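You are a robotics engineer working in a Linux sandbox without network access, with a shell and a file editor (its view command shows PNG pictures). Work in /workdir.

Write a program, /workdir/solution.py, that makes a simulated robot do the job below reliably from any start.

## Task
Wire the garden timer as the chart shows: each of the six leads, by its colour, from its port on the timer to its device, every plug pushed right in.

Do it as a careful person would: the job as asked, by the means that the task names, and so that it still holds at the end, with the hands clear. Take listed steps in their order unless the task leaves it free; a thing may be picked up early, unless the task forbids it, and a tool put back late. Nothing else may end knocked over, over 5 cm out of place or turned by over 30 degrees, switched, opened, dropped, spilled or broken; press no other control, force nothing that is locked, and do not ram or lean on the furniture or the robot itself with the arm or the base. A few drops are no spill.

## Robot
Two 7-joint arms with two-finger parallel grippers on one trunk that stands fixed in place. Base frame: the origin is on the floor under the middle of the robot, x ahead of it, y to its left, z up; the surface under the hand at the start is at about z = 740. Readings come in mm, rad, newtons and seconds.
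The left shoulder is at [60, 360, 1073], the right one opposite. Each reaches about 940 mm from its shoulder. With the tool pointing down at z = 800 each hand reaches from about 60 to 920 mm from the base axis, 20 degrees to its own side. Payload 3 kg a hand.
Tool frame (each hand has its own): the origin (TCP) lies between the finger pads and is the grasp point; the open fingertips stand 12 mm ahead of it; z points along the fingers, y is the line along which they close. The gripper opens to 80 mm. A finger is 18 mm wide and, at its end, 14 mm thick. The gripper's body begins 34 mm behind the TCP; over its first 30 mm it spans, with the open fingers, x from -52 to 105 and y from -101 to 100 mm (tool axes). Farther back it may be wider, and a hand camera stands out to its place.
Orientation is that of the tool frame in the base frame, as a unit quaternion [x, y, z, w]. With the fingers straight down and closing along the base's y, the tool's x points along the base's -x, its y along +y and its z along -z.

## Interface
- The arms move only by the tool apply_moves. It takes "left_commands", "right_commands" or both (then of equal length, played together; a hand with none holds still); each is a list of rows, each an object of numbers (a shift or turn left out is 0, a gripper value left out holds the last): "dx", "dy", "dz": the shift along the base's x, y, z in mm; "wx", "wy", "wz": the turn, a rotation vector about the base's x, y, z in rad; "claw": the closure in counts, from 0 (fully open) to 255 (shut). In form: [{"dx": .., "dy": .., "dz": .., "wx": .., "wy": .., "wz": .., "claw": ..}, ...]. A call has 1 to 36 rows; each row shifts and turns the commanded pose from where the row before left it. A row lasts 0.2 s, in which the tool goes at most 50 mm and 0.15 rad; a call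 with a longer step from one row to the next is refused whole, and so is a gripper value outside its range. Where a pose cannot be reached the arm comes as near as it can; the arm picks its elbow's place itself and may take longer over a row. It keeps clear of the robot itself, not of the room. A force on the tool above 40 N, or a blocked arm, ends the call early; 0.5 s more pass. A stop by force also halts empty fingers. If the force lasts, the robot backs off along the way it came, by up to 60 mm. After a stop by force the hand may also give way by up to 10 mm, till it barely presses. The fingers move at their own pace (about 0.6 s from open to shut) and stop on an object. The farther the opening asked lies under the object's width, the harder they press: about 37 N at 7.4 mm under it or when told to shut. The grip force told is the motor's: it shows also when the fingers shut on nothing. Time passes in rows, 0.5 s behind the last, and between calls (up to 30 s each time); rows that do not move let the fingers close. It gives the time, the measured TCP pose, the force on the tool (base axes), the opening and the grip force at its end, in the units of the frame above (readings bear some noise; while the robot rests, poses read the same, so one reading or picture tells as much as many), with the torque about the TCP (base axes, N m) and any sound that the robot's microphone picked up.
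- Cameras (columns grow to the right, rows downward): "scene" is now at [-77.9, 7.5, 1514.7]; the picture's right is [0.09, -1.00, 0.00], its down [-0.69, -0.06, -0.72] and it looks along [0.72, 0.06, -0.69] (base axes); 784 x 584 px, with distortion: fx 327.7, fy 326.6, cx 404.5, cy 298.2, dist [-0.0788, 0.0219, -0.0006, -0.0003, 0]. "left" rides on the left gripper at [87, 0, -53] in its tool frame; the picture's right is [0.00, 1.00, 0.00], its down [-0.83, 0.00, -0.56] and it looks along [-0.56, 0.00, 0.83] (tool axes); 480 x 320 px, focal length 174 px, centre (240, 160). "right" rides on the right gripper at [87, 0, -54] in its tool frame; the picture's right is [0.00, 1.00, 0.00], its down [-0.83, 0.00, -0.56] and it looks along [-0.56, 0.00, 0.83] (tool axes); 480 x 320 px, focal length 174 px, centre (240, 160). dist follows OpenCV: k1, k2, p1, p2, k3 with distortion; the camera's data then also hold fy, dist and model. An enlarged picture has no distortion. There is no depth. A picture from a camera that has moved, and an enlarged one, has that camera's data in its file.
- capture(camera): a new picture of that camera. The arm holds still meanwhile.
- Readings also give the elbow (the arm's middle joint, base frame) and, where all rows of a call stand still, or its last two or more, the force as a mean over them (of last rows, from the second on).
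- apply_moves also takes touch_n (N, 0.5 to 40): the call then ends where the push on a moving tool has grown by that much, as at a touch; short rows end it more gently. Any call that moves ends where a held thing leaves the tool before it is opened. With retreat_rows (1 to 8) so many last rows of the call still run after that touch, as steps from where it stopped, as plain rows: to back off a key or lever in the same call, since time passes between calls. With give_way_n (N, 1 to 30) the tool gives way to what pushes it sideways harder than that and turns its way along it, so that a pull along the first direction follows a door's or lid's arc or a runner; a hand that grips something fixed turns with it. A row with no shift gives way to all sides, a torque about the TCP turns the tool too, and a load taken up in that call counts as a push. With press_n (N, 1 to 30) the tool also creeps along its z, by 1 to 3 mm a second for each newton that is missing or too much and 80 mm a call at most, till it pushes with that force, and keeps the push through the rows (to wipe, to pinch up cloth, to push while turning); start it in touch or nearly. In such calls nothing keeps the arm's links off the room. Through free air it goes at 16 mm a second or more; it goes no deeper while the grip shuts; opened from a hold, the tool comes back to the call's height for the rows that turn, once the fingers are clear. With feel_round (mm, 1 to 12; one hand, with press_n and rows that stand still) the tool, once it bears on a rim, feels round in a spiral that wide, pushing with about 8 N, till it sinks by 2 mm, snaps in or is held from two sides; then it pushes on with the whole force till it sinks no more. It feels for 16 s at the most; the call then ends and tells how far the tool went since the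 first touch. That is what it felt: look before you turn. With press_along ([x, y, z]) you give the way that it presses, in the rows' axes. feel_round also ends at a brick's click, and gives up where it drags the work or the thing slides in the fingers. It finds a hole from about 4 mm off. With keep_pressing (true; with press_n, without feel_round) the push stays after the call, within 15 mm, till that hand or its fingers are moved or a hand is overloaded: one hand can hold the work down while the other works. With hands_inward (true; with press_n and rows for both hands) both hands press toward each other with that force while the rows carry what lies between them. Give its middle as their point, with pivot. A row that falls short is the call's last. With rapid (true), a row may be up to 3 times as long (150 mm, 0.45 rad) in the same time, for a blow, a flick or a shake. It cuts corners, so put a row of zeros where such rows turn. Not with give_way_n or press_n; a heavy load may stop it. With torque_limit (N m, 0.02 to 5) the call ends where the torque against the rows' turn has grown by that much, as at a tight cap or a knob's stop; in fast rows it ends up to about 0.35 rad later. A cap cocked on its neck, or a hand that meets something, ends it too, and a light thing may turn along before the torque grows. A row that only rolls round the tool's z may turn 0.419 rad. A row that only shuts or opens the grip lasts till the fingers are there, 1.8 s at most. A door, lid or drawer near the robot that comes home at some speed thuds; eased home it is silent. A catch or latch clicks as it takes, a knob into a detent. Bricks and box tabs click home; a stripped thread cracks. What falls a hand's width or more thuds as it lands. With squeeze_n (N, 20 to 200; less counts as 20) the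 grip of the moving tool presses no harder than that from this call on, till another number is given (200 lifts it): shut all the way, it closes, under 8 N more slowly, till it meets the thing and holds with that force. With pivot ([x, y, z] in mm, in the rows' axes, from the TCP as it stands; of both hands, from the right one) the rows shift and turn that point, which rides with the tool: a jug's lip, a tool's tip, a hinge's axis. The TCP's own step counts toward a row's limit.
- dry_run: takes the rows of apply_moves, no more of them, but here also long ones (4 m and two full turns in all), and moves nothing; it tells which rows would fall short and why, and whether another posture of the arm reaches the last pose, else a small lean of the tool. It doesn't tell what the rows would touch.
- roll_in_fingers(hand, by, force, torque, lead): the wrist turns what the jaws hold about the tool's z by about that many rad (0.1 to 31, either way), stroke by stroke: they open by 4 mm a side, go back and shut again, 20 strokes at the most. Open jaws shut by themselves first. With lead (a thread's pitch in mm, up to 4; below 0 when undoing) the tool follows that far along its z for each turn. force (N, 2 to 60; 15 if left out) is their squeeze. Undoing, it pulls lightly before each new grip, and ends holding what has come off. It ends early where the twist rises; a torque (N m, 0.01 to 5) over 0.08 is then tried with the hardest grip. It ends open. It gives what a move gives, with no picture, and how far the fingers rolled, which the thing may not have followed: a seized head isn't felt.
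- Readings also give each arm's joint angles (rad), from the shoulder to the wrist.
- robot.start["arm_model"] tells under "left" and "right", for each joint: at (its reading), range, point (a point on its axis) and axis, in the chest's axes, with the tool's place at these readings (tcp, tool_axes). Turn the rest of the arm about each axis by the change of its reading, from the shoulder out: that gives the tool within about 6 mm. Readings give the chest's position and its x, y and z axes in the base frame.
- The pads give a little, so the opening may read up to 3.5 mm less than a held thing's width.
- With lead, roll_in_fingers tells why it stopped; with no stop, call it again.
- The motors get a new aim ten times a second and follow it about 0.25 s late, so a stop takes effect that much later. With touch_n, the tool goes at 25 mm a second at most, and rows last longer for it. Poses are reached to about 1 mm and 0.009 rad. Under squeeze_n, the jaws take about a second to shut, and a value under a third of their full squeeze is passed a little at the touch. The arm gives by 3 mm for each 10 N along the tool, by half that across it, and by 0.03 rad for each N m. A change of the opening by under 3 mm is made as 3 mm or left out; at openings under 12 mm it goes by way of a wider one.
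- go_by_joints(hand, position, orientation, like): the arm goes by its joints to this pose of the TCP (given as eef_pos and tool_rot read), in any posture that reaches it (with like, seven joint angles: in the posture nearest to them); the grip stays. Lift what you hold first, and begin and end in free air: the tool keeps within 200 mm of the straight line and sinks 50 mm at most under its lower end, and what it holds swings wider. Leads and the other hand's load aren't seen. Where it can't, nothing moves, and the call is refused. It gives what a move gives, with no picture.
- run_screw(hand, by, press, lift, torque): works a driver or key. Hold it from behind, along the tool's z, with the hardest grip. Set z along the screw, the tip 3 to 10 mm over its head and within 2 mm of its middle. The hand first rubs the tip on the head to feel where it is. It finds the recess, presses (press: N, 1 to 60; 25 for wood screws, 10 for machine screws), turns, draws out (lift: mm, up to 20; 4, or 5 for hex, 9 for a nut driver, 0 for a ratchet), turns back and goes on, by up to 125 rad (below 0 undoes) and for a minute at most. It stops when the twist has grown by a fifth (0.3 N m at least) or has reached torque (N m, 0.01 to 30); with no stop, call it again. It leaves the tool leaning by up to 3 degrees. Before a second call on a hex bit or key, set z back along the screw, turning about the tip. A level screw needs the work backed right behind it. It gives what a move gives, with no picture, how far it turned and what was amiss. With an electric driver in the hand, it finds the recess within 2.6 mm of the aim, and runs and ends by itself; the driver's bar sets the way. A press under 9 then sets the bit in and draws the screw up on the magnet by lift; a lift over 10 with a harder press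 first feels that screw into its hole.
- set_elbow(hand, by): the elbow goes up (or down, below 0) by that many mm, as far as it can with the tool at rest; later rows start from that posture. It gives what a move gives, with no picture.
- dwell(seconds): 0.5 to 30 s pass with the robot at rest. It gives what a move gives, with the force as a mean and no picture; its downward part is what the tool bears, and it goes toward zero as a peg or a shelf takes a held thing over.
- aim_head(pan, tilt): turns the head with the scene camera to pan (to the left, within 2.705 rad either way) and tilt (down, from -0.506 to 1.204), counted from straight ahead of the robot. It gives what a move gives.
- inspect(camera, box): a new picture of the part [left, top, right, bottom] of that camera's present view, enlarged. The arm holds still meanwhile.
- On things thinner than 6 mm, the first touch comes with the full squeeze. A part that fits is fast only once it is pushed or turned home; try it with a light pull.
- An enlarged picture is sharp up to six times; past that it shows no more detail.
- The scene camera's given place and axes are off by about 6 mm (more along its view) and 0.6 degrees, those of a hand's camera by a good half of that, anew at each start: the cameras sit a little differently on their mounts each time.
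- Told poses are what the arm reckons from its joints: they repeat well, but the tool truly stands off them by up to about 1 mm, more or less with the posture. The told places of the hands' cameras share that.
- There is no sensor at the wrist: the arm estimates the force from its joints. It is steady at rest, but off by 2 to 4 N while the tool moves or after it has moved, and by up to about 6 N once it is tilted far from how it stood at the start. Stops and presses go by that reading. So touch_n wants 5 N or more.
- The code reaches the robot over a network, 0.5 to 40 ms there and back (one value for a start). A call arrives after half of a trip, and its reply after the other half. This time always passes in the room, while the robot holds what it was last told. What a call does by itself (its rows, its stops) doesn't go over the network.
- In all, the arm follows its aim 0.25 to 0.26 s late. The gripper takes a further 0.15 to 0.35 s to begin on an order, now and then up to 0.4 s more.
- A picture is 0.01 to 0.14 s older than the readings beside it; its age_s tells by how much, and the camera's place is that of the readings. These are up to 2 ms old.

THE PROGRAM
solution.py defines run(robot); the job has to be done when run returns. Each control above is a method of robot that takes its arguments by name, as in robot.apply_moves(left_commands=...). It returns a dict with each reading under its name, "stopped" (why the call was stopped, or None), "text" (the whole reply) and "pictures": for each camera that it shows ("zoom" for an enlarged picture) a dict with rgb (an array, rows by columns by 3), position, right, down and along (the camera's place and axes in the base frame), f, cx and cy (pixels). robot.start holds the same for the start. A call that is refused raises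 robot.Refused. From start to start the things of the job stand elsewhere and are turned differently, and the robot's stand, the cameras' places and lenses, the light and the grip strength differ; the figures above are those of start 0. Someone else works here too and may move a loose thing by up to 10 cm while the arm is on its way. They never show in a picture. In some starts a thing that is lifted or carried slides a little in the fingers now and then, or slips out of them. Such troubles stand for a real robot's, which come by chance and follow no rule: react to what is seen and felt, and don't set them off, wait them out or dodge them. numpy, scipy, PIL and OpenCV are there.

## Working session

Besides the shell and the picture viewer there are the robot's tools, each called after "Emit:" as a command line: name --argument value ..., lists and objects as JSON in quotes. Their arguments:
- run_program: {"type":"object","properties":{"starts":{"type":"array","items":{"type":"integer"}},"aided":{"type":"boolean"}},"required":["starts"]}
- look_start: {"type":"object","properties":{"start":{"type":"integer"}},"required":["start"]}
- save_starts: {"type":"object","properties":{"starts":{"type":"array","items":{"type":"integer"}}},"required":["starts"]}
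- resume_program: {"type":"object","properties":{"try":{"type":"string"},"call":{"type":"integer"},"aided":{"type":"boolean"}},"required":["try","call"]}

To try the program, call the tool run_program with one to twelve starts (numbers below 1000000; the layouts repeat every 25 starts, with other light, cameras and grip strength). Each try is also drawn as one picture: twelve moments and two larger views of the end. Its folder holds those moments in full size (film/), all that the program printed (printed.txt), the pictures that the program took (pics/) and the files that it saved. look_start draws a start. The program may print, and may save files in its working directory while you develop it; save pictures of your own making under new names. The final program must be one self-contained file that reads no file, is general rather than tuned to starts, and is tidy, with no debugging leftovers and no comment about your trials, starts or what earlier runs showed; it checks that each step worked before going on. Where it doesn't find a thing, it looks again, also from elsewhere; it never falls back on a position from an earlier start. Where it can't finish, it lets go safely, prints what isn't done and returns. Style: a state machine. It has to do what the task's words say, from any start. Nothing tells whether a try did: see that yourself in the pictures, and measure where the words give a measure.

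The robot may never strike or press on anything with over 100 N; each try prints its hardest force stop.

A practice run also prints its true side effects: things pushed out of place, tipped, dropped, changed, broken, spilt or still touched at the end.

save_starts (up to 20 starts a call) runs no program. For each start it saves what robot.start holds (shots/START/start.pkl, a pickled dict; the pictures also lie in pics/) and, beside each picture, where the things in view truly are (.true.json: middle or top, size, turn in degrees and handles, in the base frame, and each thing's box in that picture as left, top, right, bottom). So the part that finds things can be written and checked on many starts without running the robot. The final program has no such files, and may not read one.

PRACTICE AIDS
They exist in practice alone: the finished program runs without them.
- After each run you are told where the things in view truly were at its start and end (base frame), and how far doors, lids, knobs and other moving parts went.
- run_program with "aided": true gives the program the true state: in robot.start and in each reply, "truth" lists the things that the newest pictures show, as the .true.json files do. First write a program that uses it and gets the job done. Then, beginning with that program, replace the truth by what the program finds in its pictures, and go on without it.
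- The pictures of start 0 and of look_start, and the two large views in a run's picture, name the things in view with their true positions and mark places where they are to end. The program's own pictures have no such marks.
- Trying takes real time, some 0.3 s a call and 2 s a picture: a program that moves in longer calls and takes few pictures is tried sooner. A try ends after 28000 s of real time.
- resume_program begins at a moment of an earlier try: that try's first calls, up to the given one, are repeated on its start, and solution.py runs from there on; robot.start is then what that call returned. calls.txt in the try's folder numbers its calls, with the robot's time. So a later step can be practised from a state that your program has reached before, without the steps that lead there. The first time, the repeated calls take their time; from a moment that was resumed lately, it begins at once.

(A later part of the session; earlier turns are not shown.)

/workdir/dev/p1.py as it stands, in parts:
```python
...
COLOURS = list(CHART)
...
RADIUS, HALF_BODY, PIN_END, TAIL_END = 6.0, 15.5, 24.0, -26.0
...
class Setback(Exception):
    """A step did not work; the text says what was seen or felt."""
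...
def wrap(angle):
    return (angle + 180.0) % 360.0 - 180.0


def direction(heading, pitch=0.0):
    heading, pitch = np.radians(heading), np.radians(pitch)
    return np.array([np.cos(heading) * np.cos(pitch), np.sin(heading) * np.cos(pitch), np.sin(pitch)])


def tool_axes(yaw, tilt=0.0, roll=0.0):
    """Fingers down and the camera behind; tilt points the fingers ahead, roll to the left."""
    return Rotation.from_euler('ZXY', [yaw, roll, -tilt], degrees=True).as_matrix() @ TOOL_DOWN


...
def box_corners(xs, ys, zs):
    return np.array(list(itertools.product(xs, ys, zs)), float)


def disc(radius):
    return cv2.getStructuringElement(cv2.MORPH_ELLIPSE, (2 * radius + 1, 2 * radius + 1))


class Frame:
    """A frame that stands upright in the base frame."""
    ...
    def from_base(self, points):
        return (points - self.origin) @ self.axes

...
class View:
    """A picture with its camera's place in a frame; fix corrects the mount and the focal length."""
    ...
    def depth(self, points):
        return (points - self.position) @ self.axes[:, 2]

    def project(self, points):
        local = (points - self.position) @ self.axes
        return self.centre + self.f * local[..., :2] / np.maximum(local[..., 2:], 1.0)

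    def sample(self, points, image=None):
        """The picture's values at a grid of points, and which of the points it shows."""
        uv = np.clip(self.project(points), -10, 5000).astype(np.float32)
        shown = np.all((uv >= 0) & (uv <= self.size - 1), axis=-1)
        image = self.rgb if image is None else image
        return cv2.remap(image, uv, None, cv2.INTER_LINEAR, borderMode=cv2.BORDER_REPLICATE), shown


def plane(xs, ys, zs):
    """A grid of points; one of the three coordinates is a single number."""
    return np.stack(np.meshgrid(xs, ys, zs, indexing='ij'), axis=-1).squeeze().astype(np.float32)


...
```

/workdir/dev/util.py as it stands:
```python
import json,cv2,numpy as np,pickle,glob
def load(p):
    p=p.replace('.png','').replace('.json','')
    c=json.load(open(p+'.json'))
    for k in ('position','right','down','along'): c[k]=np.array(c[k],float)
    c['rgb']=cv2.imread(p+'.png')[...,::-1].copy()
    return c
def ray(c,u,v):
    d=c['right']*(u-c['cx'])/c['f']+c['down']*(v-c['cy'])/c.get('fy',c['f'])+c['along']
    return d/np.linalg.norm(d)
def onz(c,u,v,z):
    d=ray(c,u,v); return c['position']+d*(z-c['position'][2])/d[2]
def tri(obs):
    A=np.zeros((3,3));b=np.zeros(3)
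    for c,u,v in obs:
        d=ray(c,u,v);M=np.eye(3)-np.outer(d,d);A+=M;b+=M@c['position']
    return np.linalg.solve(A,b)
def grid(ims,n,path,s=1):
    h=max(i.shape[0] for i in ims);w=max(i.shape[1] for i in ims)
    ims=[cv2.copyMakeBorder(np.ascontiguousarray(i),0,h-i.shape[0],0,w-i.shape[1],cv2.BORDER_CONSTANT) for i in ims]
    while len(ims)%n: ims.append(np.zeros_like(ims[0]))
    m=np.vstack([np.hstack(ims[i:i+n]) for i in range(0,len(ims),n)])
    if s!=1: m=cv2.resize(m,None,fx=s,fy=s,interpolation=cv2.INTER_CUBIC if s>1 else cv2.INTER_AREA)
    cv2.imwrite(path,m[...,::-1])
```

View /workdir/dev/v/a.png

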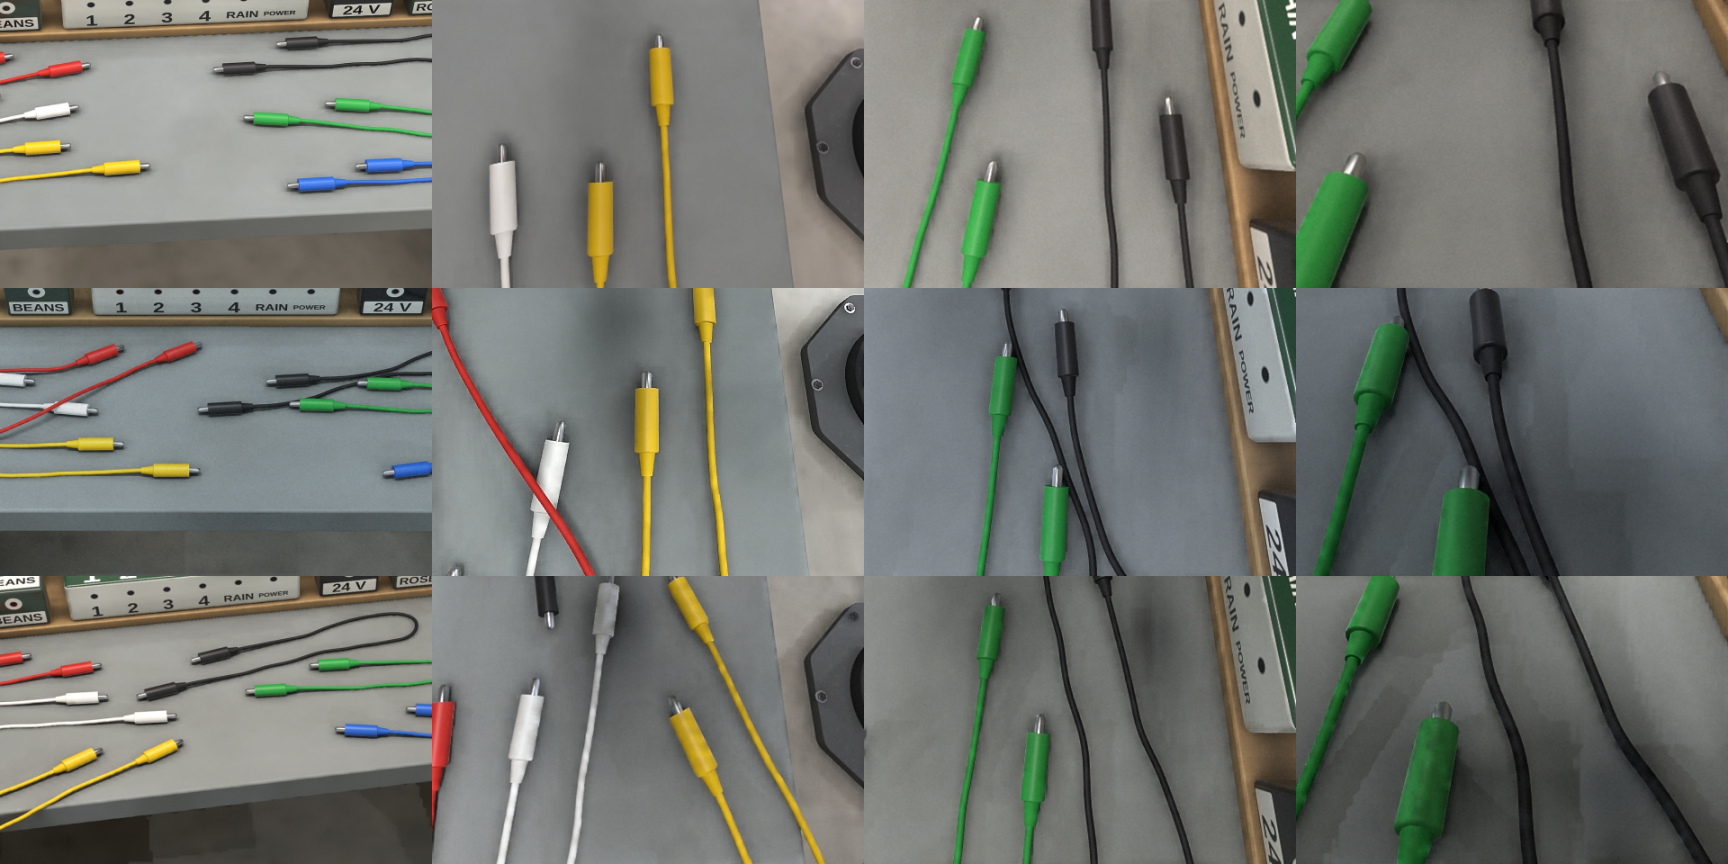

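```bash
cd /workdir/dev; cat > p2.py <<'E'


# ---------------------------------------------------------------- seeing the leads

Plug = namedtuple('Plug', 'colour centre heading pitch score')
HUES = {'red': (335, 18), 'yellow': (36, 72), 'green': (85, 175), 'blue': (190, 260)}
UNSEEN = 255


def bit(colour):
    return 1 << COLOURS.index(colour)


def finger_solids(gap):
    """The corners of the convex parts of both fingers, in the tool's frame."""
    tip = box_corners((-9, 9), (gap / 2, gap / 2 + 14), (-6, 12))
    arm = np.vstack([box_corners((-9, 9), (gap / 2 + 8, gap / 2 + 14), (-6,)),
                     box_corners((-11, 11), (gap / 2 + 10, gap / 2 + 26), (-22, -36))])
    return [solid * [1, side, 1] for solid in (tip, arm) for side in (1, -1)]


def hand_mask(view, tcp, axes, gap, margin):
    """Where a hand camera's picture shows the hand itself."""
    mask = np.zeros(view.rgb.shape[:2], np.uint8)
    for solid in finger_solids(gap) + [box_corners((-52, 22), (-100, 100), (-34, -50))]:
        outline = cv2.convexHull(np.clip(view.project(tcp + solid @ axes.T), -4000, 4000).astype(np.int32))
        cv2.fillConvexPoly(mask, outline, 1)
    return cv2.dilate(mask, disc(max(1, int(margin * view.f / view.depth(tcp))))) > 0


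def table_points(view):
    """The point of the table's plane behind each pixel."""
    uv = np.stack(np.meshgrid(*map(np.arange, view.size)), axis=-1)
    rays = (np.dstack([(uv - view.centre) / view.f, np.ones(uv.shape[:2])]) @ view.axes.T).astype(np.float32)
    return view.position + rays * (view.position[2] / np.maximum(-rays[..., 2:], 0.02))


def ground_colour(rgb, on_table, sigma):
    """The bare table's colour at each pixel, with its soft shadows."""
    size = rgb.shape[1::-1]
    small_size = (size[0] // 4, size[1] // 4)
    small = cv2.resize(rgb, small_size, interpolation=cv2.INTER_AREA)
    usable = cv2.resize(on_table.astype(np.float32), small_size, interpolation=cv2.INTER_AREA) > 0.99
    overall = np.median(small[usable] if usable.sum() > 50 else small.reshape(-1, 3), axis=0)
    ground = np.broadcast_to(overall, small.shape)
    for width, band in ((2.5, 0.35), (1.4, 0.22), (1.0, 0.16), (1.0, 0.13)):
        ratio = np.log(small / ground)
        weight = (usable & (np.abs(ratio.mean(axis=2)) < band) & (np.ptp(ratio, axis=2) < 0.16)).astype(np.float32)
        spread = min(width * sigma / 4, 25)
        total = cv2.GaussianBlur(small * weight[..., None], (0, 0), spread) + 0.01 * ground
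        ground = total / (cv2.GaussianBlur(weight, (0, 0), spread)[..., None] + 0.01)
    return cv2.resize(ground.astype(np.float32), size, interpolation=cv2.INTER_LINEAR)


class Sight:
    """A view sorted pixel by pixel: a bit for each lead's colour, 0 for bare table, UNSEEN for the rest."""

    def __init__(self, view, edge, hand=None):
        self.view = view
        self.hand = np.zeros(view.rgb.shape[:2], bool) if hand is None else hand_mask(view, *hand, margin=1.2)
        points = table_points(view)
        on_table = (points[..., 0] > edge + 2) & (points[..., 0] < -13) & (np.abs(points[..., 1]) < 560) & ~self.hand
        middle = points[tuple(view.size[::-1] // 2)]
        self.scale = view.f / min(np.linalg.norm(middle - view.position), 2.5 * view.position[2])
        rgb = cv2.GaussianBlur(view.rgb.astype(np.float32), (0, 0), 0.7) + 4
        self.ratio = rgb / ground_colour(rgb, on_table, 11 * self.scale)
        hue, saturation, value = cv2.split(cv2.cvtColor(self.ratio, cv2.COLOR_RGB2HSV))
        self.light = self.ratio.mean(axis=2)
        vivid = (saturation > 0.36) & (value > 0.5)
        self.masks = {colour: vivid & ((hue - low) % 360 < (high - low) % 360) for colour, (low, high) in HUES.items()}
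        self.masks['white'] = (saturation < 0.2) & (self.light > 1.2)
        self.masks['black'] = (saturation < 0.36) & (value < 0.57)
        bits = sum(mask.astype(np.uint8) * np.uint8(bit(colour)) for colour, mask in self.masks.items())
        self.bits = np.where(on_table, widened(bits, max(1, round(0.8 * self.scale))), np.uint8(UNSEEN))
        self.soft = {}

    def likeness(self, colour):
        if colour not in self.soft:
            mask = self.masks[colour].astype(np.float32)
            if colour in ('black', 'white'):
                mask[self.hand] = 0.5 if colour == 'black' else mask[self.hand]
            self.soft[colour] = cv2.GaussianBlur(mask, (0, 0), max(0.8, 0.45 * self.scale))
        return self.soft[colour]


def widened(bits, radius):
    return sum(cv2.dilate(bits & np.uint8(bit(colour)), disc(radius)) for colour in COLOURS)


def plug_outline():
    """Points on a plug's outline: along the axis, across it, toward the eye; and the way out at each."""
    points = []
    for side in (1, -1):
        points += [(along, side * RADIUS, 0, 0, side, 0) for along in np.linspace(-14.5, 14, 8)]
        points += [(along, side * width, 0, 0, side, 0) for along, width in ((-20, 3.6), (-23, 3.3), (-25.5, 3.05))]
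        points += [(along, side * 2.0, 0, 0, side, 0) for along in (-30, -34)]
        for end, angles in ((1, (8, 22, 36, 50, 64)), (-1, (48, 58, 68))):
            for across, up in zip(np.sin(np.radians(angles)), np.cos(np.radians(angles))):
                points.append((end * HALF_BODY, side * RADIUS * across, RADIUS * up, end, side * across * 0.5, up * 0.5))
    return np.array(points)


OUTLINE = plug_outline()


def outline_scores(sights, colour, poses, band):
    """How well plugs at these poses (x, y, z, heading, pitch) fill the colour's outline in the sights."""
    centre, axis = poses[:, None, :3], direction(poses[:, 3], poses[:, 4]).T[:, None]
    scores, weights = np.zeros(len(poses)), np.zeros(len(poses))
    for sight in sights:
        eye = sight.view.position - centre
        ahead = (eye * axis).sum(axis=2, keepdims=True)
        toward = eye - ahead * axis
        distance = np.linalg.norm(toward, axis=2, keepdims=True)
        toward = toward / distance
        across = np.cross(axis, toward)
        bulge = toward * np.sign(OUTLINE[:, 3:4]) * np.sign(OUTLINE[:, :1] - ahead)
        rim = centre + OUTLINE[:, :1] * axis + OUTLINE[:, 1:2] * across + OUTLINE[:, 2:3] * bulge
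        out = OUTLINE[:, 3:4] * axis + OUTLINE[:, 4:5] * across + OUTLINE[:, 5:] * bulge
        inner, shown = sight.view.sample(rim - min(band, 2.0) * out, sight.likeness(colour))
        outer, also = sight.view.sample(rim + band * out, sight.likeness(colour))
        seen = shown & also
        scores += ((inner - outer) * seen).sum(axis=1)
        weights += np.maximum(seen.sum(axis=1), 0.8 * len(OUTLINE) * (seen[:1].mean() > 0.3))
    return scores / np.maximum(weights, 1)


def fit_plug(sights, guess, spread, bands=(2.5, 1.2)):
    """The plug near the guess; spread is the doubt along, across, up, in heading and in pitch."""
    axes = Frame(yaw=guess.heading).axes
    first = np.array([*guess.centre, guess.heading, guess.pitch])
    spread, rng = np.array(spread, float), np.random.default_rng(0)

    def poses(steps):
        shifts = steps * spread
        return first + np.column_stack([shifts[:, :3] @ axes.T, shifts[:, 3:]])

    mean, cloud = np.zeros(5), np.eye(5)
    for band in bands:
        for _ in range(5):
            steps = mean + np.vstack([np.zeros(5), rng.normal(size=(300, 5)) @ np.linalg.cholesky(cloud).T])
            merit = outline_scores(sights, guess.colour, poses(steps), band) - 0.012 * (steps ** 2).sum(axis=1)
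            best = steps[np.argsort(-merit)[:24]]
            cloud = (best - mean).T @ (best - mean) / len(best) + 1e-4 * np.eye(5)
            mean = best.mean(axis=0)
    found = poses(mean[None])
    return Plug(guess.colour, found[0, :3], wrap(found[0, 3]), found[0, 4],
                outline_scores(sights, guess.colour, found, 2.0)[0])


class TableMap:
    """What lies on the table before the board: the cells that all sights show in one lead's colour."""
    LEVELS = np.array([2.0, 6.0, 10.0, 14.0, 18.0, 23.0, 28.0, 33.0, 38.0, 43.0, 48.0, 53.0])

    def __init__(self, sights, low, high):
        self.sights, self.low = sights, np.array(low, float)
        self.shape = tuple(np.round(np.subtract(high, low)).astype(int))
        layers = []
        for level in self.LEVELS:
            slices = np.array([self.slice(sight, level) for sight in sights])
            layers.append(np.bitwise_and.reduce(slices))
            if level == self.LEVELS[0]:
                self.known = layers[0] != UNSEEN
            eyes = {tuple(np.round(sight.view.position / 10)) for sight in sights}
            count = sum(np.any([part != UNSEEN for part, sight in zip(slices, sights)
                                if tuple(np.round(sight.view.position / 10)) == eye], axis=0) for eye in eyes)
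            layers[-1][count < (1 if level < 8 else 2)] = 0
        self.layers = np.array(layers)
        self.top = ((self.layers > 0) * self.LEVELS[:, None, None]).max(axis=0)

    def slice(self, sight, level):
        view = sight.view
        lens = np.array([[view.f, 0, view.centre[0]], [0, view.f, view.centre[1]], [0, 0, 1]])
        onto = np.column_stack([[0, 1, 0], [1, 0, 0], np.append(self.low, level) - view.position])
        return cv2.warpPerspective(sight.bits, lens @ view.axes.T @ onto, self.shape[::-1],
                                   flags=cv2.INTER_NEAREST | cv2.WARP_INVERSE_MAP, borderValue=UNSEEN)

    def at(self, image, points, outside=0):
        cells = np.round(points[..., :2] - self.low).astype(int)
        inside = np.all((cells >= 0) & (cells < self.shape), axis=-1)
        cells = np.clip(cells, 0, np.array(self.shape) - 1)
        return np.where(inside, image[..., cells[..., 0], cells[..., 1]], outside)

    def cells(self, colour, up_to=np.inf):
        return np.any(self.layers[self.LEVELS <= up_to] & bit(colour), axis=0)

    def plugs(self, colour, most):
        """The loose plugs of one colour, the clearest first."""
        seeds = []
        for level, layer in zip(self.LEVELS[1:8], self.layers[1:8]):
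            bulk = cv2.GaussianBlur((layer & bit(colour) > 0).astype(np.float32), (0, 0), 5)
            peaks = (bulk > 0.58) & (bulk == cv2.dilate(bulk, disc(6)))
            seeds += [(bulk[tuple(cell)] - level / 150, np.append(self.low + cell, level)) for cell in np.argwhere(peaks)]
        places = []
        for _, point in sorted(seeds, key=lambda seed: -seed[0]):
            if len(places) < 8 and all(np.linalg.norm(point - place) > 16 for place in places):
                places.append(point)
        found = []
        for plug in sorted((self.plug_near(colour, place) for place in places), key=lambda plug: -plug.score):
            if plug.score > 0.5 and not any(overlap(plug, other) for other in found):
                found.append(plug)
        return found[:most]

    def plug_near(self, colour, point):
        sights = [sight for sight in self.sights if sight.view.sample(point[None, None])[1].all()]
        poses = np.array([[*point + along * direction(heading), heading, 0]
                          for heading in range(0, 360, 10) for along in range(-12, 13, 4)])
        best = poses[outline_scores(sights, colour, poses, 3.0).argmax()]
        return fit_plug(sights, Plug(colour, best[:3], best[3], 0.0, 0.0), (3, 2.5, 2, 7, 3 if point[2] < 12 else 10))


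def overlap(plug, other):
    offset = other.centre - plug.centre
    axis = direction(plug.heading, plug.pitch)
    return np.linalg.norm(offset - np.clip(offset @ axis, -28, 22) * axis) < 9


def table_edge(view):
    """How far before the board the table ends: the first step in brightness that runs along it."""
    xs = np.arange(-170.0, -340.0, -1.0)
    rgb, shown = view.sample(plane(xs, np.arange(-150.0, 151.0, 3.0), 0))
    light = np.log(np.median(rgb.astype(np.float32).mean(axis=2), axis=1) + 4)
    steps = np.abs(light[5:] - light[:-5]) * (shown[5:].mean(axis=1) > 0.5)
    if steps.max() < 0.05:
        raise Setback("the table's edge isn't seen")
    first = np.argmax(steps > min(0.07, 0.7 * steps.max()))
    return xs[first + steps[first:first + 6].argmax()] - 2.5
E
cat > t2.py <<'E'
from util import *
exec(open('p1.py').read()+open('p2.py').read())
import time,sys
PAL=np.array([[0,200,0],[255,230,0],[255,0,0],[0,80,255],[255,255,255],[0,0,0]])
def paint(bits):
    im=np.full(bits.shape+(3,),120,np.uint8)
    for i in range(6): im[(bits>>i)&1>0]=PAL[i]
    im[bits==255]=(90,60,90); return im
if __name__=='__main__':
  ims=[]
  for run in ('009_start2','010_start1','010_start3','010_start5','010_start7','010_start8','010_start11'):
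    D=pickle.load(open(f'../runs/{run}/log.pkl','rb')); fr=Frame(*D['frame']); t0=time.time()
    V=[View(p,fr,D['fix']['scene']) for p in D['tiles']]
    e=table_edge(V[1])
    S=[Sight(v,e) for v in V]
    for h,p,g,pic in D['tops']:
        S.append(Sight(View(pic,fr,D['fix'][h]),e,(p[:3],tool_axes(*p[3:]),g)))
    t1=time.time()
    M=TableMap(S[:3],(-300,-520),(0,520)); t2=time.time()
    T=json.load(open(f'../shots/{run.split("start")[1]}/pics/000_scene.true.json'))['things']
    im=paint(M.layers[1]); o=[]
    for c in COLOURS:
        for pl in M.plugs(c,3):
            tr=[fr.from_base(np.array(t['centre'])) for t in T if t['name']==c+' plug']
            d=min((pl.centre-t for t in tr),key=np.linalg.norm) if tr else pl.centre*0
            near=[s for s in S[3:] if s.view.sample(pl.centre+plane((-20,20),(-20,20),0))[1].all()]
            o.append(f'{c[:3]} {pl.score:.2f} {np.linalg.norm(d):.1f}')
            if near:
                q=fit_plug(near,pl,(2,2,1.5,5,3)); d=q.centre-pl.centre+d; o[-1]+=f'[{q.score:.2f} {d.round(1) if tr else ""} p{q.pitch:.0f} h{q.heading-pl.heading:.0f}]'
            a=(pl.centre[:2]-M.low)[::-1]; b=a+direction(pl.heading)[1::-1]*35
            cv2.line(im,tuple(a.astype(int)),tuple(b.astype(int)),(0,255,255),1)
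    print(run,e,round(t1-t0,1),round(t2-t1,1),round(time.time()-t2,1),'; '.join(o))
    ims.append(im[::-1,::-1][:,70:-70])
  ims.append(np.hstack([paint(S[i].bits)[10:310,:450] for i in (3,8)]))
  grid(ims,2,'v/a.png')
E
python3 t2.py
```

```text
009_start2 -251.5 0.5 0.1 1.6 gre 0.99 1.3[0.99 [-1.1  0.9 -0.6] p-2 h1]; gre 0.99 2.0[1.00 [-0.9  1.2 -1.5] p-1 h3]; yel 1.00 2.3[1.00 [ 0.5 -0.5 -0.3] p0 h0]; yel 1.00 2.1[1.00 [ 0.3  0.5 -0. ] p-0 h-0]; red 1.00 2.0[1.00 [ 0.7  0.1 -0.6] p0 h0]; red 1.00 1.8; blu 1.00 2.2[1.00 [-0.6  1.  -0.4] p0 h1]; blu 0.98 2.3; whi 0.94 3.5; whi 0.94 3.4[0.99 [-0.7 -0.3  0. ] p1 h-0]; bla 0.83 0.0; bla 0.80 0.0[0.97  p1 h2]; bla 0.66 0.0
010_start1 -251.5 0.5 0.0 1.5 gre 0.99 1.5; gre 0.98 1.7[0.99 [-0.1  1.3 -0.9] p-3 h3]; yel 1.00 1.0[1.00 [-0.8 -1.2 -0.6] p-0 h-0]; yel 1.00 1.1[1.00 [-0.7 -0.6 -0. ] p-1 h-1]; red 1.00 1.3[1.00 [-0.3 -0.6 -0.2] p-1 h-1]; red 0.91 2.1[1.00 [-0.1 -1.4 -0.7] p0 h0]; blu 1.00 1.3[1.00 [-0.2  0.2 -0.1] p-1 h1]; blu 1.00 1.8[1.00 [-0.2 -0.2 -0.4] p0 h0]; whi 0.94 3.4[0.94 [-0.9 -0.3 -0.1] p-2 h-4]; whi 0.92 3.6; bla 0.83 0.0[0.93  p0 h1]; bla 0.80 0.0
010_start3 -250.5 0.4 0.0 1.0 gre 0.96 4.6; gre 0.79 4.4[1.00 [ 1.8  1.5 -1.6] p0 h1]; yel 1.00 3.0[1.00 [ 1.4 -0.  -0.8] p-1 h-1]; yel 0.85 1.6; red 1.00 1.8; red 0.99 2.5[0.96 [ 0.9 -0.8 -0.6] p1 h1]; blu 1.00 3.7; blu 1.00 3.3[0.97 [1.5 1.3 0. ] p-0 h-0]; whi 0.75 5.8; whi 0.69 3.2[0.97 [ 0.4 -0.6  0.7] p-1 h-6]; bla 0.88 0.0; bla 0.83 0.0; bla 0.53 0.0
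010_start5 -208.5 0.4 0.0 1.0 gre 1.00 1.5[0.96 [ 0.4  0.  -0.6] p-1 h2]; gre 0.99 2.0[1.00 [ 0.8 -1.5 -2.6] p-1 h1]; yel 1.00 1.1[1.00 [-0.8 -0.2 -1.1] p-1 h-1]; yel 1.00 3.2; red 1.00 1.6; red 1.00 1.3[1.00 [ 0.4 -0.  -0.7] p-0 h-1]; blu 0.94 2.7; blu 0.88 2.1; whi 0.76 2.8[0.80 [-0.9  0.8 -0.3] p1 h-0]; whi 0.71 3.0; bla 0.80 0.0[0.92  p1 h2]; bla 0.77 0.0; bla 0.55 0.0
010_start7 -203.5 0.4 0.0 1.1 gre 0.99 2.1; gre 0.97 1.4[0.99 [-0.5  1.3 -0.3] p1 h0]; yel 1.00 2.1[1.00 [ 0.2 -1.2 -0.8] p-1 h-2]; yel 0.87 2.0; red 1.00 1.4[1.00 [ 0.2 -0.4 -0.4] p0 h0]; red 1.00 1.8[1.00 [ 0.3 -0.5 -0.9] p2 h0]; blu 1.00 2.2[1.00 [-0.3  1.1 -1. ] p1 h-0]; blu 0.92 1.9[1.00 [ 0.3  0.8 -0.5] p-1 h2]; whi 0.95 3.0[0.91 [-0.6 -0.7 -0.7] p-1 h-3]; whi 0.92 3.2; bla 0.82 0.0[0.95  p1 h2]; bla 0.81 0.0[0.97  p0 h2]
010_start8 -251.5 0.4 0.0 1.1 gre 0.99 3.3[0.95 [-0.  -0.5 -1.8] p-1 h2]; gre 0.98 2.5[0.99 [-0.4 -1.  -1.6] p-1 h2]; yel 1.00 2.8; yel 1.00 2.7[1.00 [ 0.2 -0.2 -0.9] p-0 h-1]; red 1.00 2.6[0.95 [ 0.6 -0.1 -1.9] p-1 h-0]; red 0.83 2.9; blu 1.00 2.3[1.00 [-0.2 -1.  -2.5] p0 h0]; blu 1.00 2.4; whi 0.95 3.9[0.90 [-0.1  0.2 -1.8] p-3 h-4]; whi 0.89 4.7[0.89 [ 0.3  0.6 -1.4] p-2 h-5]; bla 0.80 0.0; bla 0.77 0.0
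010_start11 -250.5 0.4 0.0 1.2 gre 0.97 4.1; gre 0.85 2.6[1.00 [ 0.1  0.5 -1.2] p2 h-0]; yel 1.00 2.7[1.00 [-0.1 -0.2 -1.6] p1 h0]; yel 0.89 2.4[1.00 [-0.   0.5 -1.1] p-1 h-1]; red 1.00 2.8; red 1.00 2.3; blu 0.92 3.7[1.00 [ 0.6 -0.1 -0.8] p3 h-1]; blu 0.92 3.5; whi 0.87 3.4[0.87 [-0.8  0.3 -0.1] p-1 h-3]; whi 0.85 4.5; bla 0.84 0.0[0.98  p0 h2]; bla 0.80 0.0[0.98  p1 h1]
```

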